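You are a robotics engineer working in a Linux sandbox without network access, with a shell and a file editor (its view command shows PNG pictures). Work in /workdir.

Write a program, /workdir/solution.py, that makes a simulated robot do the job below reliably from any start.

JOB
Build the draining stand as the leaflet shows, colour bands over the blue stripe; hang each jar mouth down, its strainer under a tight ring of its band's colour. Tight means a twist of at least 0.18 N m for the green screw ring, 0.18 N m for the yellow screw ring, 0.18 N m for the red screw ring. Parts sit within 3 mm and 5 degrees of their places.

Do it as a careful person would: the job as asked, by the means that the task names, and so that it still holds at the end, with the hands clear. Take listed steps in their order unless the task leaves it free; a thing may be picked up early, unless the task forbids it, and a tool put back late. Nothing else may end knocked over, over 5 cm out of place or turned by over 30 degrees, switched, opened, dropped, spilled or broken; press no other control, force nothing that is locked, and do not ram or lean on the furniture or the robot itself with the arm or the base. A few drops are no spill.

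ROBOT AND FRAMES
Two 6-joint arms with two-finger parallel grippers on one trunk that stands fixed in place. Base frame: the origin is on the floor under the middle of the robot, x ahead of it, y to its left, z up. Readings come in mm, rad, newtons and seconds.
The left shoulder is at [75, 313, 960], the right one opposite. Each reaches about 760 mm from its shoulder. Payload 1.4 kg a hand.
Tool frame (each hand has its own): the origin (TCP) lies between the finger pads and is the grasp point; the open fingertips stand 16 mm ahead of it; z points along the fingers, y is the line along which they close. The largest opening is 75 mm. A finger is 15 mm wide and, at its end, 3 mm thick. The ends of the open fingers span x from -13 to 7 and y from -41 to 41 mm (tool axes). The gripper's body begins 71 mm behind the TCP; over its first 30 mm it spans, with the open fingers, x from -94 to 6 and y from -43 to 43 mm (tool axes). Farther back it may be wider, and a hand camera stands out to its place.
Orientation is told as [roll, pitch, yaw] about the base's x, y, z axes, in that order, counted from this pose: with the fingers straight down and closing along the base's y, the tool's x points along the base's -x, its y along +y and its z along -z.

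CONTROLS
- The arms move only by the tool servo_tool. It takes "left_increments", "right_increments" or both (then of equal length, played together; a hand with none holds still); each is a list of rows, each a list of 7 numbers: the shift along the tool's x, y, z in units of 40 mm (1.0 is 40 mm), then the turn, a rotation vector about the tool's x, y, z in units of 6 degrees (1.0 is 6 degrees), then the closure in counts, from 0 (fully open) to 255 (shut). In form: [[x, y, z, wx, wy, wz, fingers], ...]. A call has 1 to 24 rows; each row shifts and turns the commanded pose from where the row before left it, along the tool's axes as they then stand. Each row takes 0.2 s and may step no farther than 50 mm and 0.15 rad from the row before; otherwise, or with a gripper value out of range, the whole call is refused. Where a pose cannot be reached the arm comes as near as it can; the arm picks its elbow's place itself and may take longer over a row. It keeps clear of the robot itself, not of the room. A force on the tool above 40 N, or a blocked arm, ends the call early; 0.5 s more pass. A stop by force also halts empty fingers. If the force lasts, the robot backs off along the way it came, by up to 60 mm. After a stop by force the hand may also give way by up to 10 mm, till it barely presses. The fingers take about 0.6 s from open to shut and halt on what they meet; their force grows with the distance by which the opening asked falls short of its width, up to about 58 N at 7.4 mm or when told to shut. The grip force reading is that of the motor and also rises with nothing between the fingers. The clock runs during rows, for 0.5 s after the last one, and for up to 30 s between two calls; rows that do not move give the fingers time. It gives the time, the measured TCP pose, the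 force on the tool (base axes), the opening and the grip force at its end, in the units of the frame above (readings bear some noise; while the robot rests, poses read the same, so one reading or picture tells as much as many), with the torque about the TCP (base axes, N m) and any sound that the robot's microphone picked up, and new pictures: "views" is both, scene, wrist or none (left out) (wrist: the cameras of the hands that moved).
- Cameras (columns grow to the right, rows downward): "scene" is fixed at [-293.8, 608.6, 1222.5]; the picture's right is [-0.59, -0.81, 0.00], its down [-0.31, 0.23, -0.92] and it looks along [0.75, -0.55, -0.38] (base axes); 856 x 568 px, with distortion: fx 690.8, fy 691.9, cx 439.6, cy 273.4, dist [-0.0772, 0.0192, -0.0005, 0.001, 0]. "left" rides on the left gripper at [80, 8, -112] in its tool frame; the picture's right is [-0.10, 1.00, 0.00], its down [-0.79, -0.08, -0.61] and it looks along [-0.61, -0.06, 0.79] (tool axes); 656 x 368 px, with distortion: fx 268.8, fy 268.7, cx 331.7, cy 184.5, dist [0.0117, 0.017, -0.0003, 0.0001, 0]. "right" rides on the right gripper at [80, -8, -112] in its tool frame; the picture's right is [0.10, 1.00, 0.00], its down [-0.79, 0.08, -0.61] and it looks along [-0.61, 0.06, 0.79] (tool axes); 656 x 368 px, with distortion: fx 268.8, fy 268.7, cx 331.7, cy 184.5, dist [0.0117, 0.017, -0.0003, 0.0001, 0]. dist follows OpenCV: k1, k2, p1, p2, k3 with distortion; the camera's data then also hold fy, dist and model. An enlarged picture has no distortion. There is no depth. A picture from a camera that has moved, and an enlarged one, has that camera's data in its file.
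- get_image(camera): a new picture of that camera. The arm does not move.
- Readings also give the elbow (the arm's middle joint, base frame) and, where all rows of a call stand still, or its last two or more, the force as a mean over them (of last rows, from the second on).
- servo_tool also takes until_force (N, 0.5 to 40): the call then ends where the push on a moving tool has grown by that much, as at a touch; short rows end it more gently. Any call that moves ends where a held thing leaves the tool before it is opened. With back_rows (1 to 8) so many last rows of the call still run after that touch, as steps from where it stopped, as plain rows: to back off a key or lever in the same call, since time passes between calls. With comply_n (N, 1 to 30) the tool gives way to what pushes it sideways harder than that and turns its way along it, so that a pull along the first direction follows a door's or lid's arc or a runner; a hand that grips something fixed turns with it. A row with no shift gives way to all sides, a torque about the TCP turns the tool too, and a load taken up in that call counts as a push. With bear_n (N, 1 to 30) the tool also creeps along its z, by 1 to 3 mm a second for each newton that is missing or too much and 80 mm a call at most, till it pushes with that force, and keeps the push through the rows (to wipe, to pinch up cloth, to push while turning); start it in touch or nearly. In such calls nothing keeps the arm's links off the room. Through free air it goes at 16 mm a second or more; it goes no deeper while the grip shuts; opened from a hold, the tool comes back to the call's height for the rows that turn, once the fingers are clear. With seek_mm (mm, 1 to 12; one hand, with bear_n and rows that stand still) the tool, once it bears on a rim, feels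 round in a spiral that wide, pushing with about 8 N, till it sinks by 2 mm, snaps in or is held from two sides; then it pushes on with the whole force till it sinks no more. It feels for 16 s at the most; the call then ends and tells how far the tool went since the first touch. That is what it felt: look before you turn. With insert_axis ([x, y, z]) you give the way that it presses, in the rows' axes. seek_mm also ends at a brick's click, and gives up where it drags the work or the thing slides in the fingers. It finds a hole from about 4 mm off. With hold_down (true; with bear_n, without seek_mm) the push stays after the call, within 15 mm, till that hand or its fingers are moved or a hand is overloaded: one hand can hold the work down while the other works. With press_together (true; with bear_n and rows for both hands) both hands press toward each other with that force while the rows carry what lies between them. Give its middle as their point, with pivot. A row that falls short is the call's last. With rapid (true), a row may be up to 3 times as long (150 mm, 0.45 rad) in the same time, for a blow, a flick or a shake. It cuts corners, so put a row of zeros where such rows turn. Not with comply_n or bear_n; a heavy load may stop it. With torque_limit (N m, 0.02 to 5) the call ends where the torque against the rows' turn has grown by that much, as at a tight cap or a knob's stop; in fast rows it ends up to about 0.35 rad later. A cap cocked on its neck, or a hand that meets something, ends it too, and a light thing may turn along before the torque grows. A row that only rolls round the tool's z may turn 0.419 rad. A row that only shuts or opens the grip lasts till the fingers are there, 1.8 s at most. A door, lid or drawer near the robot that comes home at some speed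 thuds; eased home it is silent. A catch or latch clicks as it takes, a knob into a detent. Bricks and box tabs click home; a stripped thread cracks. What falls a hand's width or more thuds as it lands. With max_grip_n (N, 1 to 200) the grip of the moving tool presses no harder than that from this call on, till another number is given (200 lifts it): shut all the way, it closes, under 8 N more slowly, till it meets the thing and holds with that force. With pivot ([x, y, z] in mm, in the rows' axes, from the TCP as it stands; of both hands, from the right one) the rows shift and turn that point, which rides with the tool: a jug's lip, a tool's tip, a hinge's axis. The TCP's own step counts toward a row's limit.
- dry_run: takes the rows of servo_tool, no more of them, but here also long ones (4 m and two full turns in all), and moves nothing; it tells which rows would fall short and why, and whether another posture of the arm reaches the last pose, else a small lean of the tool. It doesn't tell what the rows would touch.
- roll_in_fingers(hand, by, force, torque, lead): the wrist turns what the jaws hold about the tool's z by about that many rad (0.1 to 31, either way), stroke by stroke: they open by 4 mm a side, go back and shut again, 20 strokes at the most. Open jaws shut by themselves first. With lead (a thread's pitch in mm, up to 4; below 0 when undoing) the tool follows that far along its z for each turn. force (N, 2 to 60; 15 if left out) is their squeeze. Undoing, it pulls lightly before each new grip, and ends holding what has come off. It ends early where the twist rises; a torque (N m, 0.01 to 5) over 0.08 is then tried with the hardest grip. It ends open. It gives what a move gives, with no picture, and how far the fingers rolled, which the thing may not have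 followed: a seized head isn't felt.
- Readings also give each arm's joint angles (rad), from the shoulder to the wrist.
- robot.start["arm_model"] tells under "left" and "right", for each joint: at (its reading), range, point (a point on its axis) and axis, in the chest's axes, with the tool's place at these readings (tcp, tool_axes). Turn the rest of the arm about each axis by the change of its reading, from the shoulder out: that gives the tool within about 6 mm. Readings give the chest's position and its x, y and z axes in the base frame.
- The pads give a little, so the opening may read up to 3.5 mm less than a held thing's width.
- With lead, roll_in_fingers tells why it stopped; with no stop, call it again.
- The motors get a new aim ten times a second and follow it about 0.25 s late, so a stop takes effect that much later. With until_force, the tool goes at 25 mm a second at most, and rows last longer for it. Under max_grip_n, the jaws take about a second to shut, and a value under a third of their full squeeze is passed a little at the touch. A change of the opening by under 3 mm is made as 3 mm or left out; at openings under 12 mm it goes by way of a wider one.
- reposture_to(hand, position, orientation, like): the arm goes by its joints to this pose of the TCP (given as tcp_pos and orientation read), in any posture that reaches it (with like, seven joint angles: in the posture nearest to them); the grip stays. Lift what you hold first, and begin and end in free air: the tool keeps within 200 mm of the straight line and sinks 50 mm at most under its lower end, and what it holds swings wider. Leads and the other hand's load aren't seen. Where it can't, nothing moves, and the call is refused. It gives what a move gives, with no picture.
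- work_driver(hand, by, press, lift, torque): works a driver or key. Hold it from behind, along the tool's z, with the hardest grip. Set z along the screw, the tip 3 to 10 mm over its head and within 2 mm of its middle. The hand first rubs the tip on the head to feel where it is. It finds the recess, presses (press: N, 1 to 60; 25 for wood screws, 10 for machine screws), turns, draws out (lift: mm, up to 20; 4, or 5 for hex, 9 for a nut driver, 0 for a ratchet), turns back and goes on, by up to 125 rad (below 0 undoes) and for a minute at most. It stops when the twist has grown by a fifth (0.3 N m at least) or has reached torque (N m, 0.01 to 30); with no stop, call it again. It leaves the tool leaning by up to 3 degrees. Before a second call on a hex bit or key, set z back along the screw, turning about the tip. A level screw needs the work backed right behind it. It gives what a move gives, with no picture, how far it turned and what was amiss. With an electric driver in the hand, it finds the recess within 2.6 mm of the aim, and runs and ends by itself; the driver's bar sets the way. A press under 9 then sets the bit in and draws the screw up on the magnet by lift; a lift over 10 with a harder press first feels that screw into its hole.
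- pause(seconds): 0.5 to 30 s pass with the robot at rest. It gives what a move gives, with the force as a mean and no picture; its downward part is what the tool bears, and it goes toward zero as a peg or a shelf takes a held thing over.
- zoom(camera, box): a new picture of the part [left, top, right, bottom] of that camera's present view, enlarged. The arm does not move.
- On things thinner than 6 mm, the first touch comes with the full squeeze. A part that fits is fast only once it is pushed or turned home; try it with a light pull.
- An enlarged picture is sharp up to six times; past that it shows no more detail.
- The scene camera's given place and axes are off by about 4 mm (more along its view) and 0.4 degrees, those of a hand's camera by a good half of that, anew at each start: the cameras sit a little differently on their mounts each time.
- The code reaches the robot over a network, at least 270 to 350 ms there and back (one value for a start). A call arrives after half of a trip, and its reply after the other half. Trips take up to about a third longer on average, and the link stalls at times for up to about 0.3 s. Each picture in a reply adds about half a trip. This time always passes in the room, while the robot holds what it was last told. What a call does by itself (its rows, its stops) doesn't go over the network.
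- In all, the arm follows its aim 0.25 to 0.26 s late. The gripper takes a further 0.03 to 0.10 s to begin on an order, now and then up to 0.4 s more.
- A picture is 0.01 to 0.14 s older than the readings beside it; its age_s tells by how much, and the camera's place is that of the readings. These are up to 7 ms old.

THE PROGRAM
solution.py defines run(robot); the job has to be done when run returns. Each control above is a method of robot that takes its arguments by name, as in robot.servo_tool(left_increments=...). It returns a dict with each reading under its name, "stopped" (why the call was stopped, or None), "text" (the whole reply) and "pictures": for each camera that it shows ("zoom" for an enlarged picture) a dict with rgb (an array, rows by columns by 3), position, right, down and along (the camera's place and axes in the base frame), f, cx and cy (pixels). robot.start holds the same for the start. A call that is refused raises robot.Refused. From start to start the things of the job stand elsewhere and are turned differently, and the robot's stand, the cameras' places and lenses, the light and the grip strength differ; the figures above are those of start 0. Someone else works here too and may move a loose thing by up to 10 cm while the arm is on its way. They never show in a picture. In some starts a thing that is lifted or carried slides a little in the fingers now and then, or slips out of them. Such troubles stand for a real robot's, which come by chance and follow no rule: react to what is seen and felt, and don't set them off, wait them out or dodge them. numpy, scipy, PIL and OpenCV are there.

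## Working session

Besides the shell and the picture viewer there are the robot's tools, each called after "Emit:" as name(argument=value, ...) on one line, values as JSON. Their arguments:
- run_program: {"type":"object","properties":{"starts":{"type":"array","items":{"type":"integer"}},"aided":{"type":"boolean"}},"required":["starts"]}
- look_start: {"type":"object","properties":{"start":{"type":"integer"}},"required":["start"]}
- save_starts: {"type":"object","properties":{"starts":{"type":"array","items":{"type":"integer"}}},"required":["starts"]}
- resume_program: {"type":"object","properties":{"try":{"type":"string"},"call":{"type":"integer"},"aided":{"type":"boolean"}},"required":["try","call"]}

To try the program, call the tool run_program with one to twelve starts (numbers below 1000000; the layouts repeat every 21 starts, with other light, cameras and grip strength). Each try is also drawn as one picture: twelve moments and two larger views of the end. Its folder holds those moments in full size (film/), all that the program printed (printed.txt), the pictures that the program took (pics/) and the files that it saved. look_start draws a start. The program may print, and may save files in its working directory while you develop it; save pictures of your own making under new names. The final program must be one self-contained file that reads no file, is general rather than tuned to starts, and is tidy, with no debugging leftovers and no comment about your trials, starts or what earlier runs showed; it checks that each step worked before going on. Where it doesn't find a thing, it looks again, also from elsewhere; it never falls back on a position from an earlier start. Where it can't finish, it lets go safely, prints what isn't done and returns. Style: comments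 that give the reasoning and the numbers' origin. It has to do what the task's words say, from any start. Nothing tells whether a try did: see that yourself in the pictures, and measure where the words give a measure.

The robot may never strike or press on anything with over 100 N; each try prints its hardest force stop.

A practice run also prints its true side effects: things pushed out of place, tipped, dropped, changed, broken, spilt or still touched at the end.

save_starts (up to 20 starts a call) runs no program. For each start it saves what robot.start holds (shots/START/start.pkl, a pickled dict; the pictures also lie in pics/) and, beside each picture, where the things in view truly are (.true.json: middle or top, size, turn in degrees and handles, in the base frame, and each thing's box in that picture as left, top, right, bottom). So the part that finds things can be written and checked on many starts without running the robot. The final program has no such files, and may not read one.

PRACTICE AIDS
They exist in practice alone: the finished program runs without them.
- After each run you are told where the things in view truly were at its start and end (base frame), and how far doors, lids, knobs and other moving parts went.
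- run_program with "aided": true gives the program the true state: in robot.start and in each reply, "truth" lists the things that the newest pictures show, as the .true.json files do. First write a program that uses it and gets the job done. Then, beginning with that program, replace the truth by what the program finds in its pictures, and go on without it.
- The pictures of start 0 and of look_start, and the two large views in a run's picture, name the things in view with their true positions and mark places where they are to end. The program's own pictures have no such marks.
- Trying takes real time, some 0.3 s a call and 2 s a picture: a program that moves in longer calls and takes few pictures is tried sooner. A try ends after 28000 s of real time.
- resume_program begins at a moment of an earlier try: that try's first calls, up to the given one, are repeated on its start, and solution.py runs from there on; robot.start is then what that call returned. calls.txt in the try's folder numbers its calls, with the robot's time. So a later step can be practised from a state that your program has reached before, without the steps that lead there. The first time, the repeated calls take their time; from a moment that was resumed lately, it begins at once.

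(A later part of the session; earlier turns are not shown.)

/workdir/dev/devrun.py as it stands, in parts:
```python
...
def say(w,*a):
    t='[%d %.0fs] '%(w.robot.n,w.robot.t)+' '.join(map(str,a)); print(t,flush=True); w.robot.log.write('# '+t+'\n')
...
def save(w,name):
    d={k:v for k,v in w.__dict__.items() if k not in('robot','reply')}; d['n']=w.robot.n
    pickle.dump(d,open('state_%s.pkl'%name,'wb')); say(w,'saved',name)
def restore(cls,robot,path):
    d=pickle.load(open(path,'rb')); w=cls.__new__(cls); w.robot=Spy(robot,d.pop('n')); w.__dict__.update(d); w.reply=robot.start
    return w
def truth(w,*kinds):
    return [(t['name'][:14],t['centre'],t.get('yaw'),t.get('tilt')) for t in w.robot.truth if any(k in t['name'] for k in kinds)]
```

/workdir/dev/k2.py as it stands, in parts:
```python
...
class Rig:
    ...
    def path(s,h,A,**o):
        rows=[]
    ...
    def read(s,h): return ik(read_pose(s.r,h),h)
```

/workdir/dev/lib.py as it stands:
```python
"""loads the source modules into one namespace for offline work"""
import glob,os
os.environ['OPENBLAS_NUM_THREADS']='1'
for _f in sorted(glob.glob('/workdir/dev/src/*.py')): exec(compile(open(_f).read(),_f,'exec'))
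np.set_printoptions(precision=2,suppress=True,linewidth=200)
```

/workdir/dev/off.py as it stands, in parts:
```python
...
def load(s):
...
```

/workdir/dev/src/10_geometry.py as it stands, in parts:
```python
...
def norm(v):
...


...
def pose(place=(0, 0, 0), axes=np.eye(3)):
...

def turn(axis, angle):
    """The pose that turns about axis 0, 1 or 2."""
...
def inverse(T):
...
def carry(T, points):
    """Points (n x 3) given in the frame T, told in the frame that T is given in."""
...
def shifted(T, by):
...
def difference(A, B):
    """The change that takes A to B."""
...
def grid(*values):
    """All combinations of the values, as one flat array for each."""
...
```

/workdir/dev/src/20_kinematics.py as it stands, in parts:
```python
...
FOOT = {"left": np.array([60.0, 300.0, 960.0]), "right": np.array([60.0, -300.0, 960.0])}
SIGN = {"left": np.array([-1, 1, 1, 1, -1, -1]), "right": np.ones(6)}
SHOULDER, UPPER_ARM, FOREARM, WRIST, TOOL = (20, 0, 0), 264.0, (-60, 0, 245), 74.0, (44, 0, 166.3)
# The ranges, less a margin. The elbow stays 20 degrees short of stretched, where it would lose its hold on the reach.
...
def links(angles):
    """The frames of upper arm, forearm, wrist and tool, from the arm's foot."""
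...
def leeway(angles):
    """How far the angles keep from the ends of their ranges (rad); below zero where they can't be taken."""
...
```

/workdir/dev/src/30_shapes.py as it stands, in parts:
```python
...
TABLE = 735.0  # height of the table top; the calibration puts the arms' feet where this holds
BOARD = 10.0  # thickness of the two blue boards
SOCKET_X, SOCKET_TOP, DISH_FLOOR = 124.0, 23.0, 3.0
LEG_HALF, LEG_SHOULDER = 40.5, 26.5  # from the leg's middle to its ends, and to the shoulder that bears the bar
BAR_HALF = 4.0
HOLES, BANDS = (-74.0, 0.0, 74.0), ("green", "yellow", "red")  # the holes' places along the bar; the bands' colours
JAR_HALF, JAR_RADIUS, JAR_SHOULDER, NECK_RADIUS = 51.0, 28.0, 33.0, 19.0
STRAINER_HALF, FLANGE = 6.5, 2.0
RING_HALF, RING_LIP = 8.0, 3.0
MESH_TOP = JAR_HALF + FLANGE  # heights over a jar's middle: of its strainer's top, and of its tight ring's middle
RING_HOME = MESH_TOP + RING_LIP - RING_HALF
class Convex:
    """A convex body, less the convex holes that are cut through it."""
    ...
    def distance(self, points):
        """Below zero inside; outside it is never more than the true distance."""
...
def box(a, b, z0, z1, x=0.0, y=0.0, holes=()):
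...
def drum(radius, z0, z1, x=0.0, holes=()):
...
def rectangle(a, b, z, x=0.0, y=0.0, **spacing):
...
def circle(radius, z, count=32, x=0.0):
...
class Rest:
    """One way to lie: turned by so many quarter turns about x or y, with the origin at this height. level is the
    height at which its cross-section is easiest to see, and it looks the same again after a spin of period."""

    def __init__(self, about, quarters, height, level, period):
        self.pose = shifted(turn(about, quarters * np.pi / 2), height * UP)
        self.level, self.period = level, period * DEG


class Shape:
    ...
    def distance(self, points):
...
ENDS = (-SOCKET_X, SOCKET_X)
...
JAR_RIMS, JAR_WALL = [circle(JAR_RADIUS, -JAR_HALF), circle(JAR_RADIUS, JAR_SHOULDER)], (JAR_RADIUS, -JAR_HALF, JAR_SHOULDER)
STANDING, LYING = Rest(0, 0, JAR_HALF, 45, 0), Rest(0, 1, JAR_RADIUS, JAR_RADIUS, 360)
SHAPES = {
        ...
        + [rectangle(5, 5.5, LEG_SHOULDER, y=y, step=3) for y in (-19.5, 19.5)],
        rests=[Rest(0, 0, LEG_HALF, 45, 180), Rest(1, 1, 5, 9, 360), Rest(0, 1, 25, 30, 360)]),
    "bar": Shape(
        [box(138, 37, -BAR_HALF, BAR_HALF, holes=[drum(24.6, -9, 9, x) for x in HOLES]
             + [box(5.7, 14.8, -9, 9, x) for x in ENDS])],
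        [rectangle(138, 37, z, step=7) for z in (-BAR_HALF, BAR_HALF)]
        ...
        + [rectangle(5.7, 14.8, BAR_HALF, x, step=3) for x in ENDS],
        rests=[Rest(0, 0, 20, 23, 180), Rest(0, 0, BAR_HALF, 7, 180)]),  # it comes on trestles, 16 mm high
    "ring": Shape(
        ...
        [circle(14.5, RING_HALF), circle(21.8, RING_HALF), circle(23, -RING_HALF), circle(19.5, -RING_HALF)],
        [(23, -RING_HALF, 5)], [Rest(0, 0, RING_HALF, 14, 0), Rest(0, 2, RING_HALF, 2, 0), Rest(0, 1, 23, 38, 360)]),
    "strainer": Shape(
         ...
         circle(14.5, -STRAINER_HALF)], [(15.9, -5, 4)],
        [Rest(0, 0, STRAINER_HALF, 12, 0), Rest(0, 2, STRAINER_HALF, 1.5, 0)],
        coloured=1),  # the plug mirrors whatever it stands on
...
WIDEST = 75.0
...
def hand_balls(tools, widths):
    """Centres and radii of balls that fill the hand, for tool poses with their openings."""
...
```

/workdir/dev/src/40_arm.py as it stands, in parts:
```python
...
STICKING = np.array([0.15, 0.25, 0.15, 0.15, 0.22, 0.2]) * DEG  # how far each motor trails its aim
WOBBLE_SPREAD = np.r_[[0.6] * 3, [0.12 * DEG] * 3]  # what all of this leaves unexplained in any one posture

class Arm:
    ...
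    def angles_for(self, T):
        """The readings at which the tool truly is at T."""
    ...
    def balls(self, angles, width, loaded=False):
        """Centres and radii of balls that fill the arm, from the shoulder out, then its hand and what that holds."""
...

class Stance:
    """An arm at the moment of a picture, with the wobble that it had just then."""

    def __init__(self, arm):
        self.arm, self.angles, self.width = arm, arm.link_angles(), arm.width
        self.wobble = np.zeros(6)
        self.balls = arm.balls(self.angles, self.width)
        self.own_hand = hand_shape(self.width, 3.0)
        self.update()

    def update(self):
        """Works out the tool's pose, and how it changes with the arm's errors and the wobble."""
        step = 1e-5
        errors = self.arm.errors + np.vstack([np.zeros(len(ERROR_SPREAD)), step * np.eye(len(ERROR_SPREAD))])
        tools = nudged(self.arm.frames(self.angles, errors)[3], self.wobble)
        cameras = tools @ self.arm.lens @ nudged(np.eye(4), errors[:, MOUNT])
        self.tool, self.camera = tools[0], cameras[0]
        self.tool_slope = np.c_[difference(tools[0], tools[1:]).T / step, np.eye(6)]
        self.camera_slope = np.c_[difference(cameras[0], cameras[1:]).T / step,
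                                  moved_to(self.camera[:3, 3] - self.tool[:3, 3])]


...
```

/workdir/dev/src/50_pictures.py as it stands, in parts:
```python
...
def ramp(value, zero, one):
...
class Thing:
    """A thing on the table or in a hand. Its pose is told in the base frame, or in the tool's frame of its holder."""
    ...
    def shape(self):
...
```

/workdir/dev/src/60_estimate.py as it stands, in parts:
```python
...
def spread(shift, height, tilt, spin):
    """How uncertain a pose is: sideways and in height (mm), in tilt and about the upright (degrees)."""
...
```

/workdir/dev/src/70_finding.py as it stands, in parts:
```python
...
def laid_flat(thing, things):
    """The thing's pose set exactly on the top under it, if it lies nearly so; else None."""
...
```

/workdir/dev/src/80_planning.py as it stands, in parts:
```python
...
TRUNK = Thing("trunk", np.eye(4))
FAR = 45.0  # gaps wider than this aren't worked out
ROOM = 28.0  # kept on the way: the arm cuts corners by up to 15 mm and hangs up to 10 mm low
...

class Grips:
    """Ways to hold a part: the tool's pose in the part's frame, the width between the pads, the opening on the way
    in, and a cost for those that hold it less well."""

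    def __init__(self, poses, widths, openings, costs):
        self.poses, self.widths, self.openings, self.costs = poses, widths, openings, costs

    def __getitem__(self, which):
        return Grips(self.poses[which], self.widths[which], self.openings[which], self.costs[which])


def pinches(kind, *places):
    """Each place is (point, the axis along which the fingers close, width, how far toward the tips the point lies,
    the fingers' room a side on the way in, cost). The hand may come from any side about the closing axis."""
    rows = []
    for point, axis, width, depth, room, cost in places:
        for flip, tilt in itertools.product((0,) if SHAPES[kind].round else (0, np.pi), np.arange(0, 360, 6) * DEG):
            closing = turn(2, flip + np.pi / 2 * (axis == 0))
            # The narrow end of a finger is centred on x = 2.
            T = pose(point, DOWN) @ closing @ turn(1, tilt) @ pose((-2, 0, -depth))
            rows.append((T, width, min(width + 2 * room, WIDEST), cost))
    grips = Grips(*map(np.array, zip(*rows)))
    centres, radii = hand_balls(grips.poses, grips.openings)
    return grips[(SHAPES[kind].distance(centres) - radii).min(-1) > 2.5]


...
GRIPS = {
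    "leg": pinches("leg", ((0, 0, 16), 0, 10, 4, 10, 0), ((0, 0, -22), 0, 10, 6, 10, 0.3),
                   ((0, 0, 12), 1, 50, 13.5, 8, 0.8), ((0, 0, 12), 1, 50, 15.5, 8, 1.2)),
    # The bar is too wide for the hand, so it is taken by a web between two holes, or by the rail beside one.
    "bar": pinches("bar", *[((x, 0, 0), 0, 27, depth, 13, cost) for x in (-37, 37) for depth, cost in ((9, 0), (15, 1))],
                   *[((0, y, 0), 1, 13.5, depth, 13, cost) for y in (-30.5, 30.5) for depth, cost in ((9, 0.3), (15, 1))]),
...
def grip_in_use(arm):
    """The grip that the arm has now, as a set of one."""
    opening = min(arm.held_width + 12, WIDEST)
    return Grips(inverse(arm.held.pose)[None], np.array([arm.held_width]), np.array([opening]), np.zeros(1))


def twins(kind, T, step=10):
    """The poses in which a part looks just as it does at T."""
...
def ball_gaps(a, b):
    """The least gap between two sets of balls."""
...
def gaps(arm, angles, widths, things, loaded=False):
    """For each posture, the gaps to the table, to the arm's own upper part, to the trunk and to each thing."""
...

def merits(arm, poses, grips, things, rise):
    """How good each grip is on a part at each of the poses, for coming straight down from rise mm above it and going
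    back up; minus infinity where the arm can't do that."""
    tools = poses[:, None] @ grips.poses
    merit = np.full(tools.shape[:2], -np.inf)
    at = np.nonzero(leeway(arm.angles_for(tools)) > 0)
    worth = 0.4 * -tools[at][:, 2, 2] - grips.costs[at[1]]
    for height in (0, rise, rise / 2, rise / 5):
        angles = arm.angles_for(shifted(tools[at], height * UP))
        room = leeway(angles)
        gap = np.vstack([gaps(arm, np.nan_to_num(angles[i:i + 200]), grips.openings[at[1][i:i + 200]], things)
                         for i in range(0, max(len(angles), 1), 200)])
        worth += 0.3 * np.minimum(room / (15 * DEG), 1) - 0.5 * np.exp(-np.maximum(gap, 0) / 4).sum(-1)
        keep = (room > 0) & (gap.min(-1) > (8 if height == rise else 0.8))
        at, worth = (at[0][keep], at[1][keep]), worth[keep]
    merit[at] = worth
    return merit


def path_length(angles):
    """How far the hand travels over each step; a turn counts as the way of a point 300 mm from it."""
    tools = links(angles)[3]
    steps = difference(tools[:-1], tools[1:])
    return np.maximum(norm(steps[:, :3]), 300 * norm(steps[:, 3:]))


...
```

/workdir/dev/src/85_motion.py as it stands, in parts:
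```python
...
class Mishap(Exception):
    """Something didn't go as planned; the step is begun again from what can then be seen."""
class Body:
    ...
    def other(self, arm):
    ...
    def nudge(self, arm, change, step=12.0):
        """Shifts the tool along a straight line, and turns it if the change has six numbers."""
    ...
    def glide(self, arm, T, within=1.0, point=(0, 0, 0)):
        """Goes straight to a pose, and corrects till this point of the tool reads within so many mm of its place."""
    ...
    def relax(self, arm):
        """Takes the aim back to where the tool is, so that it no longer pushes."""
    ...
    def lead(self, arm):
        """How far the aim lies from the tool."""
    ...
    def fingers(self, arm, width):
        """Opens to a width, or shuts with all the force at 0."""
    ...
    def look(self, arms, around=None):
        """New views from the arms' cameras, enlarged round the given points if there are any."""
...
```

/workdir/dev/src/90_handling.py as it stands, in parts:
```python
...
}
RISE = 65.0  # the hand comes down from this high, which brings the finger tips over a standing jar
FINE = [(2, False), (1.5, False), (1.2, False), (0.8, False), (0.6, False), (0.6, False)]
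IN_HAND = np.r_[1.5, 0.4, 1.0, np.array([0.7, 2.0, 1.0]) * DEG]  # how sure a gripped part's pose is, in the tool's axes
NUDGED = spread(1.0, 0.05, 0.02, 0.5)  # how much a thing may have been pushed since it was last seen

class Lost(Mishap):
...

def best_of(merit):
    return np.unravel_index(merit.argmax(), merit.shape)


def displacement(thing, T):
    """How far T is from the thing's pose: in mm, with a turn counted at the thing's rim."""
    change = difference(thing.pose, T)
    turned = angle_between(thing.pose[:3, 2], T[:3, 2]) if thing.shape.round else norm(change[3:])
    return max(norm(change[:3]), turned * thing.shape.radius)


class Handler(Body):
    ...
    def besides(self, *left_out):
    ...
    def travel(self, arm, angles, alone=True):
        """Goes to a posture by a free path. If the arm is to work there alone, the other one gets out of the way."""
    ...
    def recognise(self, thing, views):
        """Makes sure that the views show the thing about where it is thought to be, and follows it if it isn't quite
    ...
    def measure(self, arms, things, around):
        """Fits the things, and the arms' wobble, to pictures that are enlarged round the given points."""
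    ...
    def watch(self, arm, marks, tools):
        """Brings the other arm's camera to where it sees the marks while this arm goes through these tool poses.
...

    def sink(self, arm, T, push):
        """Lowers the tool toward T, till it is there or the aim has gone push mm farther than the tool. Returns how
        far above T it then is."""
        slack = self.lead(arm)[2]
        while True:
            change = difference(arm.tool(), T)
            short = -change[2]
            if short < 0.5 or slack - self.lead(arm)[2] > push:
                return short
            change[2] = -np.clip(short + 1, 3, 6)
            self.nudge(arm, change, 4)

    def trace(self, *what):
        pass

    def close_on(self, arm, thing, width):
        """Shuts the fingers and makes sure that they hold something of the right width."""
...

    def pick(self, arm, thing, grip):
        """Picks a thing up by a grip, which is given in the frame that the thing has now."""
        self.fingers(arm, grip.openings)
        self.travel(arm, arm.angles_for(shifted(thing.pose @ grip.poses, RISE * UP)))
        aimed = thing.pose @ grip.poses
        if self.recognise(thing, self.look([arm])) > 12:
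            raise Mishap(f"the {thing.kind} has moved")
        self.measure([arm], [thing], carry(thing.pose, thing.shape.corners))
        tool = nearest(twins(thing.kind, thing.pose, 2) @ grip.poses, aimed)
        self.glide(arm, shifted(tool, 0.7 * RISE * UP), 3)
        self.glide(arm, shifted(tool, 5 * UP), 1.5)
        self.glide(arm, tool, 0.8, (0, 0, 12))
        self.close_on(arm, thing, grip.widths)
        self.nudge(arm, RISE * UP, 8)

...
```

```bash
cd /workdir/dev && python - <<'E'
import re
def sub(f,a,b,c=1):
    s=open('src/'+f).read(); assert a in s,(f,a); open('src/'+f,'w').write(s.replace(a,b,c))
sub('30_shapes.py','SOCKET_X, SOCKET_TOP, DISH_FLOOR = 124.0, 23.0, 3.0','SOCKET_X, SOCKET_TOP, SOCKET_FLOOR, DISH_FLOOR = 124.0, 23.0, 4.5, 3.0')
sub('30_shapes.py','''holes=[drum(24.6, -9, 9, x) for x in HOLES]
             + [box(5.7, 14.8, -9, 9, x) for x in ENDS])],''','''holes=[drum(24.6, -99, 99, x) for x in HOLES]
             + [box(5.7, 14.8, -99, 99, x) for x in ENDS])],''')
sub('20_kinematics.py','SIGN = {"left": np.array([-1, 1, 1, 1, -1, -1]), "right": np.ones(6)}\n','')
s=open('src/80_planning.py').read()
a=s.index('class Grips:'); b=s.index('def pinches')
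s=s[:a]+'''class Grips:
    """Ways to hold a part: the tool's pose in the part's frame, the width between the pads, the opening on the way
    in, and a cost for those that hold it less well or are awkward."""

    def __init__(self, kind, poses, widths, openings, costs):
        self.kind, self.poses, self.widths, self.openings, self.costs = kind, poses, widths, openings, costs

    def __getitem__(self, which):
        return Grips(self.kind, self.poses[which], self.widths[which], self.openings[which], self.costs[which])

    def __len__(self):
        return len(self.costs)

    def cost(self):
        return self.costs.min(initial=np.inf)

    def best(self):
        return self[self.costs.argmin()]


'''+s[b:]
s=s.replace('grips = Grips(*map(np.array, zip(*rows)))','grips = Grips(kind, *map(np.array, zip(*rows)))')
s=s.replace('''    return Grips(inverse(arm.held.pose)[None], np.array([arm.held_width]), np.array([opening]), np.zeros(1))''','''    return Grips(arm.held.kind, inverse(arm.held.pose)[None], *np.array([[arm.held_width], [opening], [0]]))''')
a=s.index('def merits'); b=s.index('def path_length')
s=s[:a]+'''def usable(arm, grips, T, things, rise=RISE):
    """Those of the grips with which the arm can come straight down to a part at T from rise mm above, and go back up.
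    Each is turned to its handiest twin, and what is awkward about it is added to its cost."""
    spins = twins(grips.kind, np.eye(4))
    tools = T @ spins[:, None] @ grips.poses
    at = np.nonzero(tools[..., 2, 2] < 0.35)
    centres, radii = hand_balls(tools[at], grips.openings[at[1]])
    keep = ((centres[..., 2] - radii).min(-1) > TABLE) & (leeway(arm.angles_for(tools[at])) > 0)
    at = at[0][keep], at[1][keep]
    cost = 0.4 * (1 + tools[at][:, 2, 2])
    for height in (0, rise, rise / 2, rise / 5):
        angles = arm.angles_for(shifted(tools[at], height * UP))
        room = leeway(angles)
        gap = np.vstack([gaps(arm, np.nan_to_num(angles[i:i + 200]), grips.openings[at[1][i:i + 200]], things)
                         for i in range(0, max(len(angles), 1), 200)])
        cost += 0.3 * ramp(room, 15 * DEG, 0) + 0.5 * np.exp(-np.maximum(gap, 0) / 4).sum(-1)
        keep = (room > 0) & (gap.min(-1) > (8 if height == rise else 0.8))
        at, cost = (at[0][keep], at[1][keep]), cost[keep]
    costs = np.full(tools.shape[:2], np.inf)
    costs[at] = cost
    poses, costs = spins[costs.argmin(0)] @ grips.poses, grips.costs + costs.min(0)
    return Grips(grips.kind, poses, grips.widths, grips.openings, costs)[np.isfinite(costs)]


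def free_spots(table, things, taker, giver):
    """Places on the bare table where one arm can put a part down for the other, best first. At 340 mm from its foot
    an arm stands upright over a part with the most room in all its joints."""
    spots = np.c_[tuple(grid(np.arange(200, 620, 15), np.arange(-600, 601, 15), (TABLE,)))]
    room = -table.distance(spots) + 70
    for thing in [TRUNK] + things:
        if thing.holder is None:
            # The hand's bulk begins 45 mm up, so low things may be nearer than tall ones.
            height = carry(thing.pose, thing.shape.corners)[:, 2].max() - TABLE
            low = spots + min(height - 1, 12) * UP if thing.kind == "board" else spots + (thing.pose[2, 3] - TABLE) * UP
            corners = carry(thing.pose, thing.shape.corners)
            outline = Convex([(x, y, z) for x, y, _ in corners for z in (-1e4, 1e4)])
            room = np.minimum(room, outline.distance(spots) + 70 * (height < 45))
    worth = (np.minimum(room, 140) / 60 - np.abs(norm(spots - FOOT[taker.hand] * [1, 1, 0] - TABLE * UP) - 340) / 100
             - norm(spots - FOOT[giver.hand]) / 400)
    worth[room < 105] = -np.inf
    found = []
    while np.isfinite(worth.max()) and len(found) < 5:
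        found.append(spots[worth.argmax()])
        worth[norm(spots - found[-1]) < 70] = -np.inf
    return found


'''+s[b:]
s=s.replace('''            low = spots + min(height - 1, 12) * UP if thing.kind == "board" else spots + (thing.pose[2, 3] - TABLE) * UP
''','')
s=s.replace('''FAR = 45.0''','''RISE = 65.0  # the hand comes down from this high, which brings the finger tips over a standing jar
FAR = 45.0''')
open('src/80_planning.py','w').write(s)
sub('90_handling.py','RISE = 65.0  # the hand comes down from this high, which brings the finger tips over a standing jar\n','')
E
python - <<'E'
import sys; sys.path.insert(0,'/workdir/dev')
from lib import *
for k,g in GRIPS.items(): print(k,len(g),[(w,c,int(((g.widths==w)&(g.costs==c)).sum())) for w,c in sorted(set(zip(g.widths.tolist(),g.costs.tolist())))])
g=GRIPS['bar']; print(np.unique(np.round(np.degrees(np.arccos(-g.poses[:,2,2])))))
E
cat /workdir/dev/off.py
```

```text
leg 428 [(10, 0.0, 92), (10, 0.3, 96), (50, 0.8, 120), (50, 1.2, 120)]
bar 392 [(13.5, 0.3, 80), (13.5, 1.0, 104), (27.0, 0.0, 104), (27.0, 1.0, 104)]
ring 120 [(46, 0.0, 60), (46, 0.2, 60)]
strainer 120 [(32, 1, 60), (38, 0, 60)]
jar 157 [(38.0, 0.4, 28), (56.0, 0.0, 129)]
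capped jar 172 [(46.0, 0.3, 44), (56.0, 0.0, 128)]
[  0.   6.  12.  18.  24.  30.  36.  42.  48.  54.  60. 120. 126. 132. 138. 144. 150. 156. 162. 168. 174. 180.]
"""offline helpers on survey logs"""
from lib import *
import pickle,time,sys,glob
from sheet import sheet
KINDS={'drip dish':'dish','holed bar':'bar','stand leg':'leg','sprouting jar':'jar','mesh strainer':'strainer','draining stand parts board':'board','draining stand leaflet':'leaflet','napkin':'napkin'}
def load(s):
    L=pickle.load(open(sorted(glob.glob(f'/workdir/survey/*_start{s}.pkl'))[-1],'rb')); st=L[0]
    arms={h:Arm(h,st) for h in HANDS}; views=[]
    for h in HANDS: arms[h].white=white_of([r['pictures'][h] for r in L])
    for r in L:
        for h in HANDS:
            a=arms[h]; a.angles=read_angles(r,h); a.aim=r['cmd'][h] if 'cmd' in r else a.angles
        S={h:Stance(arms[h]) for h in HANDS}
        views+=[View(r['pictures'][h],h,S) for h in HANDS]
    truth={}
    for r in L:
        for t in r['truth']: truth[(t['name'],tuple(np.round(np.array(t['centre'])/8)))]=t
    tr=[]
    for t in truth.values():
        k='ring' if 'ring' in t['name'] else KINDS[t['name']]
        if not any(k==x['kind'] and norm(np.array(t['centre'])-x['centre'])<10 for x in tr): tr.append(dict(t,kind=k))
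    return arms,views,tr
def overlay(v,things,others=None,scale=1):
    im=cv2.resize(v.image,None,fx=scale,fy=scale,interpolation=cv2.INTER_CUBIC)
    for s in sightings([v],things,things if others is None else others):
        for q,sd in zip(s.locate()[1],s.side): cv2.circle(im,tuple((((q+.5)*scale-.5)*16).astype(int)),14,(255,0,255) if sd else (0,255,255),-1,cv2.LINE_AA,4)
    return im
def true_thing(t):
    k=t['kind']; c=np.array(t['centre'],float)
    if k in('dish','board','leaflet','napkin'): c[2]=TABLE
    if k=='leg': c[2]=785.5
    if k=='strainer' and not t['tilt']: c[2]+=.5
    T=pose(c)@turn(2,t.get('yaw',0)*DEG)@turn(0,t.get('tilt',0)*DEG)
    return Thing(k,T,{'board':'blue','dish':'white','bar':'wood','leg':'wood','jar':'jade','strainer':'steel','leaflet':'white','napkin':'white'}.get(k) or t['name'].split()[0])
def truth_cal(s):
    arms,views,tr=load(s); est=Estimate(arms)
    for t in tr:
        if t['kind'] in SHAPES and t['kind']!='napkin' and not t['tilt']: est.add(true_thing(t),spread(.4,.3,.02,.4))
    est.adjust(views,est.all('board'),[(r,True) for r in(40,30,24,18,12,8,5,4)])
    est.covariance[:48,:48]=Estimate(arms).covariance; est.covariance[:48,48:]=0; est.covariance[48:,:48]=0
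    seen=est.adjust(views,[t for t in est.things if t.kind not in('jar','strainer')],[(r,False) for r in(5,4,3,2,2,2)])
    return est,views,tr,seen
def calibrated(s):
    arms,views,tr=load(s); e,w=pickle.load(open('/workdir/dev/truecal.pkl','rb'))[s]
    for h in HANDS: arms[h].errors=e[h]
    for v,x in zip(views,w): v.stance.wobble=x; v.stance.update()
    return arms,views,tr
def versus(th,tr):
    k={'cloth':'napkin'}.get(th.kind,th.kind); c=[t for t in tr if t['kind']==k]
    if not c: return 0,0,'?'
    t=min(c,key=lambda t:norm(th.pose[:3,3]-t['centre'])); T=true_thing(t).pose if k!='napkin' else pose(t['centre'])
    d=norm(th.pose[:3,3]-T[:3,3]); tilt=np.arccos(np.clip(th.pose[2,2],-1,1))/DEG
    a=abs(tilt-t.get('tilt',0)) if th.shape.round else abs((np.arctan2(th.pose[1,0],th.pose[0,0])/DEG-t.get('yaw',0)+90)%180-90)+tilt
    return d,a,'T%d'%t['tilt'] if t.get('tilt') else ''
```

```bash
cd /workdir/dev && python - <<'E'
def sub(f,a,b,c=1):
    s=open('src/'+f).read(); assert a in s,(f,a); open('src/'+f,'w').write(s.replace(a,b,c))
sub('80_planning.py','''    spins = twins(grips.kind, np.eye(4))
    tools = T @''','''    spins, things = twins(grips.kind, np.eye(4)), things + [Thing(grips.kind, T)]
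    tools = T @''')
sub('80_planning.py','''            height = carry(thing.pose, thing.shape.corners)[:, 2].max() - TABLE
            corners = carry(thing.pose, thing.shape.corners)
''','''            corners = carry(thing.pose, thing.shape.corners)
''')
sub('80_planning.py','70 * (height < 45))','70 * (corners[:, 2].max() < TABLE + 45))')
sub('80_planning.py','''def path_length(angles):''','''def plan_handover(giver, taker, grips, things, random, roll=0.0):
    """The giver's posture and the taker's grip for passing a part on in the air, or None. The taker comes in along
    its fingers; the giver can still roll by so much, and leaves along its own."""
    part = giver.held
    spins = twins(part.kind, np.eye(4), 15)
    which = np.tile(np.arange(len(grips)), len(spins))
    poses = (spins[:, None] @ grips.poses).reshape(-1, 4, 4)
    givers_hand = hand_balls(inverse(part.pose), grip_in_use(giver).openings[0])
    room = np.full(len(poses), FAR)
    for back, i in itertools.product((0, 15, 40), range(0, len(poses), 200)):
        some = slice(i, i + 200)
        centres, radii = hand_balls(poses[some] @ pose(-back * UP), grips.openings[which[some]])
        room[some] = np.minimum(room[some], ball_gaps((centres, radii), givers_hand))
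        room[some][(part.shape.distance(centres) - radii).min(-1) < 2] = 0
    free = np.flatnonzero(room > 5)
    if not len(free):
        return None
    tools = pose(random.uniform((280, -130, 900), (520, 130, 1100), (6000, 3)), Rotation.random(6000, random).as_matrix())
    ease = np.min([leeway(giver.angles_for(tools @ T)) for T in (np.eye(4), turn(2, roll), pose(-RISE * UP))], 0)
    pick, grip = random.choice(np.flatnonzero(ease > 0), 20000), random.choice(free, 20000)
    takes = tools[pick] @ part.pose @ poses[grip]
    ease = np.min([ease[pick]] + [leeway(taker.angles_for(takes @ T)) for T in (np.eye(4), pose(-RISE * UP))], 0)
    cost = (grips.costs[which[grip]] + 2 * ramp(ease, 20 * DEG, 0) + 2 * ramp(room[grip], 40, 0)
            + (tools[pick, 2, 3] - TABLE) / 500)
    for i in np.argsort(np.where(ease > 0, cost, np.inf))[:min(200, (ease > 0).sum())]:
        gives = giver.angles_for(tools[pick[i]] @ np.array([np.eye(4), turn(2, roll), pose(-RISE * UP)]))
        comes = taker.angles_for(takes[i] @ np.array([np.eye(4), pose(-RISE * UP)]))
        if min(gaps(giver, gives, WIDEST, things, True).min(), gaps(taker, comes, WIDEST, [t for t in things if t is not part]).min()) > ROOM:
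            centres, radii = taker.balls(comes[0], WIDEST)
            if ball_gaps(giver.balls(gives, WIDEST), (centres[radii > 30], radii[radii > 30])).min() > 40:
                chosen = grips[which[grip[i]]]
                chosen.poses = poses[grip[i]]
                return gives[0], chosen
    return None


def path_length(angles):''')
sub('40_arm.py','''WOBBLE_SPREAD =''','''STIFFNESS = np.array([80, 90, 90, 9, 10, 10.0])  # N m for each rad by which a motor is kept from its aim
WOBBLE_SPREAD =''')
sub('40_arm.py','''class Stance:''','''def lead_for(angles, force):
    """How far beyond the angles the aims must lie for the tool to push with this force (N) and no other."""
    ahead = links(angles[..., None, :] + 1e-3 * np.eye(6))[3][..., :3, 3] - links(angles)[3][..., None, :3, 3]
    return ahead @ force / STIFFNESS


class Stance:''')
s=open('src/90_handling.py').read()
a=s.index('def best_of'); b=s.index('def displacement')
s=s[:a]+'''class Goal:
    """Where a part is to go. place() tells its pose there, from where the hosts are now thought to be. It comes
    straight down from rise mm above; its last depth mm are a close fit, and mouth() tells points on that fit's rim."""

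    def __init__(self, place, hosts=(), mouth=None, depth=0.0, rise=RISE):
        self.place, self.hosts, self.mouth, self.depth, self.rise = place, list(hosts), mouth, depth, rise


'''+s[b:]
a=s.index('    def sink('); b=s.index('    def trace(')
s=s[:a]+'''    def sink(self, arm, T, guided):
        """Lowers the tool to T and on till it is stopped, which shows as an aim 9 mm farther ahead than before (4 N).
        Over the last guided mm the fit steers the part, and the arm doesn't. Returns how far above T it stopped."""
        slack = self.lead(arm)[2]
        while True:
            change = difference(arm.tool(), T)
            short = -change[2]
            if short < -2 or slack - self.lead(arm)[2] > 9:
                return short
            change *= short > guided
            change[2] = -np.clip(short, 4, 6)
            self.nudge(arm, change, 4)

'''+s[b:]
a=s.index('    def pick(')
s=s[:a]+'''    def pick(self, arm, thing, grips):
        """Picks a thing up by the best of the grips."""
        grip = usable(arm, grips, thing.pose, self.besides(thing)).best()
        aimed = thing.pose @ grip.poses
        self.trace("pick", arm.hand, thing.kind, grip.widths, grip.costs, np.degrees(np.arccos(-aimed[2, 2])))
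        self.fingers(arm, grip.openings)
        self.travel(arm, arm.angles_for(shifted(aimed, RISE * UP)))
        corners = carry(thing.pose, thing.shape.corners)
        eyes = [arm] if laid_flat(thing, self.things) is not None else self.watch(arm, corners, [arm.tool(), aimed])
        if self.recognise(thing, self.look(eyes)) > 12:
            raise Mishap(f"the {thing.kind} has moved")
        self.measure(eyes, [thing], carry(thing.pose, thing.shape.corners))
        tool = nearest(twins(thing.kind, thing.pose, 2) @ grip.poses, aimed)
        self.glide(arm, shifted(tool, 0.7 * RISE * UP), 3)
        self.glide(arm, shifted(tool, 5 * UP), 1.5)
        self.glide(arm, tool, 0.8, (0, 0, 12))
        self.close_on(arm, thing, grip.widths)
        self.nudge(arm, RISE * UP, 8)
        self.check_hold(arm, self.look([arm]))

    def check_hold(self, arm, views):
        """Makes sure that the hand still holds its thing, and sees how that now sits in it."""
        if not arm.held_width - 4.5 < arm.width < arm.held_width + 3:
            raise Lost(arm.held)
        self.recognise(arm.held, views)

    def let_go(self, arm, T, uncertainty):
        """Opens the fingers by 5 mm a side, once the arm no longer pushes, and goes straight up."""
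        thing = arm.held
        self.relax(arm)
        arm.held, thing.holder, thing.pose = None, None, T
        self.estimate.add(thing, uncertainty)
        self.fingers(arm, arm.held_width + 10)
        self.nudge(arm, 12 * UP, 6)
        self.nudge(arm, (RISE - 12) * UP)

    def hand_over(self, giver, grips, roll=0.0):
        """Has the other hand take hold of the giver's thing by one of the grips. The giver still holds it, too."""
        thing, taker = giver.held, self.other(giver)
        plan = plan_handover(giver, taker, grips, self.things, self.random, roll)
        if plan is None:
            raise Mishap(f"there is no way to pass the {thing.kind} on")
        posture, grip = plan
        self.trace("handover", posture / DEG, grip.costs, grip.poses[:3, 2], grip.poses[:3, 3])
        self.travel(giver, posture)
        aimed = thing.place() @ grip.poses
        self.fingers(taker, grip.openings)
        self.travel(taker, taker.angles_for(aimed @ pose(-RISE * UP)), False)
        self.check_hold(giver, self.look([giver, taker]))
        for back, within in ((35, 2), (0, 0.8)):
            self.measure([giver, taker], [thing], carry(thing.place(), thing.shape.corners))
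            tool = nearest(twins(thing.kind, thing.place(), 2) @ grip.poses, aimed)
            self.glide(taker, tool @ pose(-back * UP), within)
        self.close_on(taker, thing, grip.widths)

    def withdraw(self, giver):
        """Lets go of a thing that the other hand has taken over."""
        for arm in self.arms.values():
            self.relax(arm)
        self.fingers(giver, giver.held_width + 12)
        self.nudge(giver, -RISE * giver.tool()[:3, 2], 8)

    def staging(self, thing, takes, wanted):
        """The best way to put a thing down so that it can then be taken by a wanted grip: (cost, arm, grips, pose)."""
        others, best = self.besides(thing), (np.inf, None, None, None)
        for (giver, first), (taker, second) in itertools.product(takes.items(), wanted.items()):
            if len(first) and len(second):
                for spot, rest in itertools.product(free_spots(self.table, others, taker, giver)[:1], thing.shape.rests):
                    for spin in np.arange(0, rest.period + 1e-6, 45 * DEG)[:8] if rest.steady else ():
                        T = pose(spot) @ turn(2, spin) @ rest.pose
                        grips = usable(giver, first, T, others)
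                        if grips.cost() < best[0]:
                            option = (grips.cost() + usable(taker, second, T, others).cost(), giver, grips, T)
                            best = min(best, option, key=lambda way: way[0])
        return best

    def fetch(self, thing, goal):
        """Gets a part into a hand by a grip that suits its goal: at once if that can be done well, else by putting it
        down elsewhere first, else by passing it to the other hand. Returns the tool's pose at the goal."""
        others, arms = self.besides(thing), self.arms.values()
        wanted = {}
        for _ in range(6):
            if thing.holder:
                takes = {thing.holder: grip_in_use(thing.holder)}
                grips = usable(thing.holder, takes[thing.holder], goal.place(), others, goal.rise)
                if len(grips):
                    return goal.place() @ grips.best().poses
            wanted = wanted or {arm: usable(arm, GRIPS[thing.kind], goal.place(), others, goal.rise) for arm in arms}
            cost = np.inf
            if not thing.holder:
                cost, arm = min(((usable(arm, wanted[arm], thing.pose, others).cost(), arm) for arm in arms),
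                                key=lambda way: way[0])
                if cost < AWKWARD:
                    self.pick(arm, thing, wanted[arm])
                    continue
                takes = {arm: usable(arm, GRIPS[thing.kind], thing.pose, others) for arm in arms}
            detour, giver, grips, T = self.staging(thing, takes, wanted)
            self.trace("ways", cost, detour)
            if cost < detour + 0.5:
                self.pick(arm, thing, wanted[arm])
            elif giver:
                if not thing.holder:
                    self.pick(giver, thing, grips)
                self.put(thing, Goal(lambda: T))
            else:
                giver = min(takes, key=lambda arm: takes[arm].cost())
                if not len(takes[giver]):
                    raise Mishap(f"the {thing.kind} is out of reach")
                if not thing.holder:
                    self.pick(giver, thing, takes[giver])
                self.hand_over(giver, wanted[self.other(giver)])
                self.withdraw(giver)
        raise Mishap(f"there is no way to take the {thing.kind} to its place")

    def put(self, thing, goal):
        """Takes a part to its goal and lets go of it there."""
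        aimed = self.fetch(thing, goal)
        arm = thing.holder

        def tool():
            return nearest(twins(thing.kind, goal.place(), 2) @ inverse(thing.pose), aimed)

        self.travel(arm, arm.angles_for(shifted(aimed, goal.rise * UP)))
        eyes = self.watch(arm, goal.mouth(), [arm.tool(), aimed]) if goal.hosts else [arm]
        views = self.look(eyes)
        self.check_hold(arm, views)
        for host in goal.hosts:
            if self.recognise(host, views) > 12:
                raise Mishap(f"the {host.kind} has moved")
        for offset in TRIES:
            for height in (goal.depth + 14, goal.depth + 4):
                marks = goal.mouth() if goal.hosts else carry(thing.place(), thing.shape.corners)
                self.measure(eyes, [thing] + goal.hosts, np.vstack([marks + d for d in MARGINS]))
                self.trace("off", (difference(arm.tool(), tool()) * [1, 1, 1, 57, 57, 57]).round(1))
                self.glide(arm, shifted(tool(), height * UP + offset), 0.6, thing.pose[:3, 3])
            short = self.sink(arm, shifted(tool(), offset), goal.depth - 3)
            self.trace("short", short)
            if short < max(goal.depth / 2, 3):
                break
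            self.relax(arm)
            self.nudge(arm, 10 * UP)
        else:
            raise Mishap(f"the {thing.kind} doesn't go in")
        self.let_go(arm, goal.place(), spread(1.5, 1.5, 1.5, 1.5) if goal.hosts else spread(3, 0.15, 0.05, 3))
        views = self.look(eyes)
        self.recognise(thing, views)
        self.measure(eyes, [thing] + goal.hosts, carry(thing.pose, thing.shape.corners))
        self.trace("placed", (difference(thing.pose, goal.place()) * [1, 1, 1, 57, 57, 57]).round(1))


def nearest(poses, T):
    change = difference(T, poses)
    return poses[(norm(change[:, :3]) + 100 * norm(change[:, 3:])).argmin()]
'''
s=s.replace('''NUDGED =''','''AWKWARD = 2.5  # a grip's cost from which a detour is worth thinking of
MARGINS = np.array([(12, 12, -10), (-12, -12, -10), (12, -12, 30), (-12, 12, 30)])  # of an enlarged picture round a fit
TRIES = 1.3 * np.array([0 * X, 0 * X, X, -X, Y, -Y])  # where a part that doesn't go in is tried next
NUDGED =''')
open('src/90_handling.py','w').write(s)
sub('30_shapes.py','''it looks the same again after a spin of period."""

    def __init__(self, about, quarters, height, level, period):''','''it looks the same again after a spin of period.
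    A part is only ever put down in a steady way."""

    def __init__(self, about, quarters, height, level, period, steady=False):''')
sub('30_shapes.py','self.level, self.period = level, period * DEG','self.level, self.period, self.steady = level, period * DEG, steady')
sub('30_shapes.py','Rest(0, 0, JAR_HALF, 45, 0), Rest(0, 1, JAR_RADIUS, JAR_RADIUS, 360)','Rest(0, 0, JAR_HALF, 45, 0, True), Rest(0, 1, JAR_RADIUS, JAR_RADIUS, 360, True)')
sub('30_shapes.py','Rest(1, 1, 5, 9, 360)','Rest(1, 1, 5, 9, 360, True)')
sub('30_shapes.py','Rest(0, 0, BAR_HALF, 7, 180)','Rest(0, 0, BAR_HALF, 7, 180, True)')
sub('30_shapes.py','Rest(0, 0, RING_HALF, 14, 0)','Rest(0, 0, RING_HALF, 14, 0, True)')
sub('30_shapes.py','Rest(0, 0, STRAINER_HALF, 12, 0)','Rest(0, 0, STRAINER_HALF, 12, 0, True)')
E
cat > /workdir/solution.py <<'E'
import sys; sys.path.insert(0,'/workdir/dev')
from devrun import *
def run(robot):
    w=restore(Handler,robot,'/workdir/runs/011_start0/state_legs.pkl')
    dish,bar=w.estimate.all('dish')[0],w.estimate.all('bar')[0]
    legs=w.estimate.all('leg'); L,R=w.arms.values()
    def place():
        a,b=sorted((l.pose[:3,3] for l in legs),key=lambda p:p@dish.pose[:3,0])
        return pose([*((a+b)/2)[:2],TABLE+SOCKET_FLOOR+LEG_HALF+LEG_SHOULDER+BAR_HALF])@turn(2,np.arctan2(*(b-a)[1::-1]))
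    w.put(bar,Goal(place,legs,lambda: np.vstack([carry(l.pose,rectangle(3.5,12,LEG_HALF,step=8)[:,:3]) for l in legs]),14))
    say(w,truth(w,'bar','leg','dish')); save(w,'bar')
    jar=min(w.estimate.all('jar'),key=lambda j:norm(j.pose[:2,3]-(425,72)))
    spot=free_spots(w.table,w.besides(jar),R,L)[0]; say(w,'spot',spot)
    w.put(jar,Goal(lambda: pose(spot)@STANDING.pose)); say(w,truth(w,'jar')); save(w,'jar')
    st=min(w.estimate.all('strainer'),key=lambda j:norm(j.pose[:2,3]-spot[:2]))
    mouth=lambda: carry(jar.pose,circle(19,JAR_HALF,8)[:,:3])
    w.put(st,Goal(lambda: jar.pose@pose((0,0,MESH_TOP-STRAINER_HALF)),[jar],mouth,11)); say(w,truth(w,'jar','strainer')); save(w,'strainer')
    ring=[t for t in w.estimate.all('ring') if t.colour=='green'][0]
    w.put(ring,Goal(lambda: jar.pose@pose((0,0,RING_HOME+3)),[jar,st],mouth,10)); say(w,truth(w,'jar','strainer','green')); save(w,'ring')
E
python - <<'E'
import sys; sys.path.insert(0,'/workdir/dev')
from devrun import *
d=pickle.load(open('/workdir/runs/011_start0/state_legs.pkl','rb')); w=Handler.__new__(Handler); w.__dict__.update(d)
L,R=w.arms.values()
for t in w.things: print(t.kind,t.pose[:3,3])
print(free_spots(w.table,w.things,R,L))
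for t in w.things:
    if t.kind in GRIPS:
        t0=time.time(); print(t.kind,[(len(g),round(g.cost(),2)) for g in (usable(a,GRIPS[t.kind],t.pose,w.besides(t)) for a in (L,R))],'%.1fs'%(time.time()-t0))
E
```

```text
board [ 511.05 -253.34  734.91]
board [515.37 407.04 734.59]
dish [545.14  86.31 735.03]
bar [518.58 487.89 765.05]
ring [345.65 223.22 743.18]
ring [414.8  381.6  753.15]
ring [505.32 378.19 753.11]
leg [545.26 -37.24 778.5 ]
leg [546.98 210.48 778.5 ]
leaflet [862.55  74.25 734.97]
cloth [ 680.56 -509.44  735.  ]
jar [ 651.78 -263.07  796.05]
jar [429.52  66.61 786.05]
jar [651.56 -49.77 762.94]
strainer [ 433.73 -226.7   751.6 ]
strainer [ 560.34 -291.42  751.55]
strainer [ 786.49 -378.81  741.52]
[array([365., -75., 735.]), array([ 380., -450.,  735.]), array([ 380., -525.,  735.]), array([ 455., -450.,  735.]), array([ 455., -525.,  735.])]
bar [(77, np.float64(0.16)), (0, np.float64(inf))] 0.1s
ring [(28, np.float64(0.4)), (8, np.float64(0.58))] 0.4s
ring [(30, np.float64(0.4)), (0, np.float64(inf))] 0.4s
ring [(30, np.float64(0.4)), (0, np.float64(inf))] 0.4s
leg [(40, np.float64(0.24)), (58, np.float64(0.19))] 0.1s
leg [(92, np.float64(0.16)), (0, np.float64(inf))] 0.1s
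jar [(0, np.float64(inf)), (17, np.float64(0.27))] 0.2s
jar [(48, np.float64(0.15)), (40, np.float64(0.18))] 0.7s
jar [(5, np.float64(1.64)), (0, np.float64(inf))] 0.1s
strainer [(3, np.float64(0.39)), (15, np.float64(0.22))] 0.3s
strainer [(0, np.float64(inf)), (15, np.float64(0.24))] 0.2s
strainer [(0, np.float64(inf)), (0, np.float64(inf))] 0.0s
```

Emit:
resume_program(try="011_start0", call=146, aided=true)

```text
start 0: the program crashed; ended at 448 s after 118 calls; force stops 0; side effects: jr strainer2 is still touched; picture: runs/012_start0/film.png
truly, at the start (base frame, mm): drip dish middle [540.0, 90.0, 746.0], turned -90.0 degrees; holed bar middle [513.0, 490.0, 765.0], turned -2.0 degrees; stand leg middle [599.0, 377.0, 785.0], turned -92.0 degrees; stand leg middle [597.0, 317.0, 785.0], turned -92.0 degrees; sprouting jar middle [425.0, 72.0, 786.0], turned -129.0 degrees; mesh strainer middle [556.0, -284.0, 751.0], turned -175.0 degrees; sprouting jar middle [646.0, -256.0, 796.0], turned 46.0 degrees; mesh strainer middle [780.0, -371.0, 741.0], turned 47.0 degrees; sprouting jar middle [644.0, -43.0, 762.0], turned 4.0 degrees; mesh strainer middle [430.0, -221.0, 751.0], turned -97.0 degrees; green screw ring middle [341.0, 226.0, 743.0], turned -156.0 degrees; yellow screw ring middle [409.0, 383.0, 753.0], turned -92.0 degrees; red screw ring middle [499.0, 380.0, 753.0], turned -92.0 degrees; draining stand parts board middle [510.0, 410.0, 748.0], turned -92.0 degrees; draining stand parts board middle [508.0, -247.0, 740.0], turned -88.0 degrees
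truly, at the end (base frame, mm): drip dish middle [541.0, 90.0, 746.0], turned -90.0 degrees; holed bar middle [541.0, 89.0, 811.0], turned -90.0 degrees; stand leg middle [541.0, 213.0, 780.0], turned -90.0 degrees; stand leg middle [541.0, -35.0, 780.0], turned -90.0 degrees; sprouting jar middle [370.0, -70.0, 786.0], turned 92.0 degrees; mesh strainer middle [556.0, -284.0, 751.0], turned -175.0 degrees; sprouting jar middle [646.0, -256.0, 796.0], turned 46.0 degrees; sprouting jar middle [644.0, -43.0, 762.0], turned 4.0 degrees; mesh strainer middle [430.0, -220.0, 816.0], turned -97.0 degrees; green screw ring middle [341.0, 226.0, 743.0], turned -156.0 degrees; yellow screw ring middle [409.0, 383.0, 753.0], turned -92.0 degrees; red screw ring middle [499.0, 380.0, 753.0], turned -92.0 degrees; draining stand parts board middle [508.0, -247.0, 740.0], turned -88.0 degrees; napkin middle [681.0, -494.0, 757.0], its own corners [[789.0, -496.0, 741.0], [691.0, -458.0, 735.0], [571.0, -468.0, 736.0], [660.0, -552.0, 736.0]], 16% lying open; draining stand parts board middle [510.0, 410.0, 748.0], turned -92.0 degrees
truly, parts that move: pizza box right back ear turns from 90 (shut) to 0 (open) degrees: 0 at the start, 0 to 0 on the way, 0 at the end; pizza box right side turns from 90 (shut) to 0 (open) degrees: 0 at the start, 0 to 0 on the way, 0 at the end; pizza box right front ear turns from 90 (shut) to 0 (open) degrees: -0 at the start, -0 to -0 on the way, -0 at the end
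 735.]
[193 338s] pick left jar 56.0 0.3123326039759379 12.004353640000838
[198 351s] recognise jar [430.  67. 786.] merit 0.55 [-0.   1.5  0.1  0.1  0.  -3.3]
[200 353s] measure l:jar 192 49% wob [ 0.  -0.3  0.  -0.  -0.   0. ]
[214 372s] recognise jar held merit 0.44 [-0.6  0.   1.9  0.4 -6.  -0.1]
[217 379s] recognise jar held merit 0.49 [ 1.3  0.   2.  -0.  -0.9 -0. ]
[219 381s] measure l:jar 155 35% wob [0. 0. 0. 0. 0. 0.]
[219 381s] off [  0.2  -2.6 -62.7   0.2  -0.8  -0.3]
[228 392s] measure l:jar 158 27% wob [0. 0. 0. 0. 0. 0.]
[228 392s] off [  0.3  -0.5 -13.7  -0.1  -0.    0.1]
[237 404s] short -1.9403081450298032
[243 411s] recognise jar [365. -75. 786.] merit 0.61 [ 6.6  0.3 -0.2  0.   0.   0.4]
[245 413s] measure l:jar 192 67% wob [ 0. -0. -0. -0.  0. -0.]
[245 413s] placed [-6.3 -0.4 -0.  -0.   0.  -0.4]
[245 413s] [('sprouting jar', [370.0, -70.0, 786.0], 92.0, 0), ('sprouting jar', [646.0, -256.0, 796.0], 46.0, 0), ('sprouting jar', [644.0, -43.0, 762.0], 4.0, 90)]
[245 413s] saved jar
[245 413s] pick right strainer 38 0.47848238461911996 0.002082602619490486
[251 430s] recognise strainer [ 434. -227.  752.] merit 0.83 [-0.2  0.7  0.4 -0.1 -0.1  0.8]
[253 432s] measure r:strainer 81 63% wob [ 0.1 -0.2 -0.  -0.  -0.  -0. ]
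[264 447s] recognise strainer held merit 0.30 [-0.  -0.  -1.8  0.1  0.2 -0. ]
Traceback (most recent call last):
  File "solution.py", line 17, in run
    w.put(st,Goal(lambda: jar.pose@pose((0,0,MESH_TOP-STRAINER_HALF)),[jar],mouth,11)); say(w,truth(w,'jar','strainer')); save(w,'strainer')
    ~~~~~^^^^^^^^^^^^^^^^^^^^^^^^^^^^^^^^^^^^^^^^^^^^^^^^^^^^^^^^^^^^^^^^^^^^^^^^^^^^^
  File "/workdir/dev/src/90_handling.py", line 267, in put
    aimed = self.fetch(thing, goal)
  File "/workdir/dev/src/90_handling.py", line 244, in fetch
    self.pick(arm, thing, wanted[arm])
    ~~~~~~~~~^^^^^^^^^^^^^^^^^^^^^^^^^
  File "/workdir/dev/src/90_handling.py", line 169, in pick
    self.check_hold(arm, self.look([arm]))
    ~~~~~~~~~~~~~~~^^^^^^^^^^^^^^^^^^^^^^^
  File "/workdir/dev/src/90_handling.py", line 175, in check_hold
    self.recognise(arm.held, views)
    ~~~~~~~~~~~~~~^^^^^^^^^^^^^^^^^
  File "/workdir/dev/src/90_handling.py", line 94, in recognise
    raise Lost(thing)
lib.Lost: the strainer isn't where it was
```

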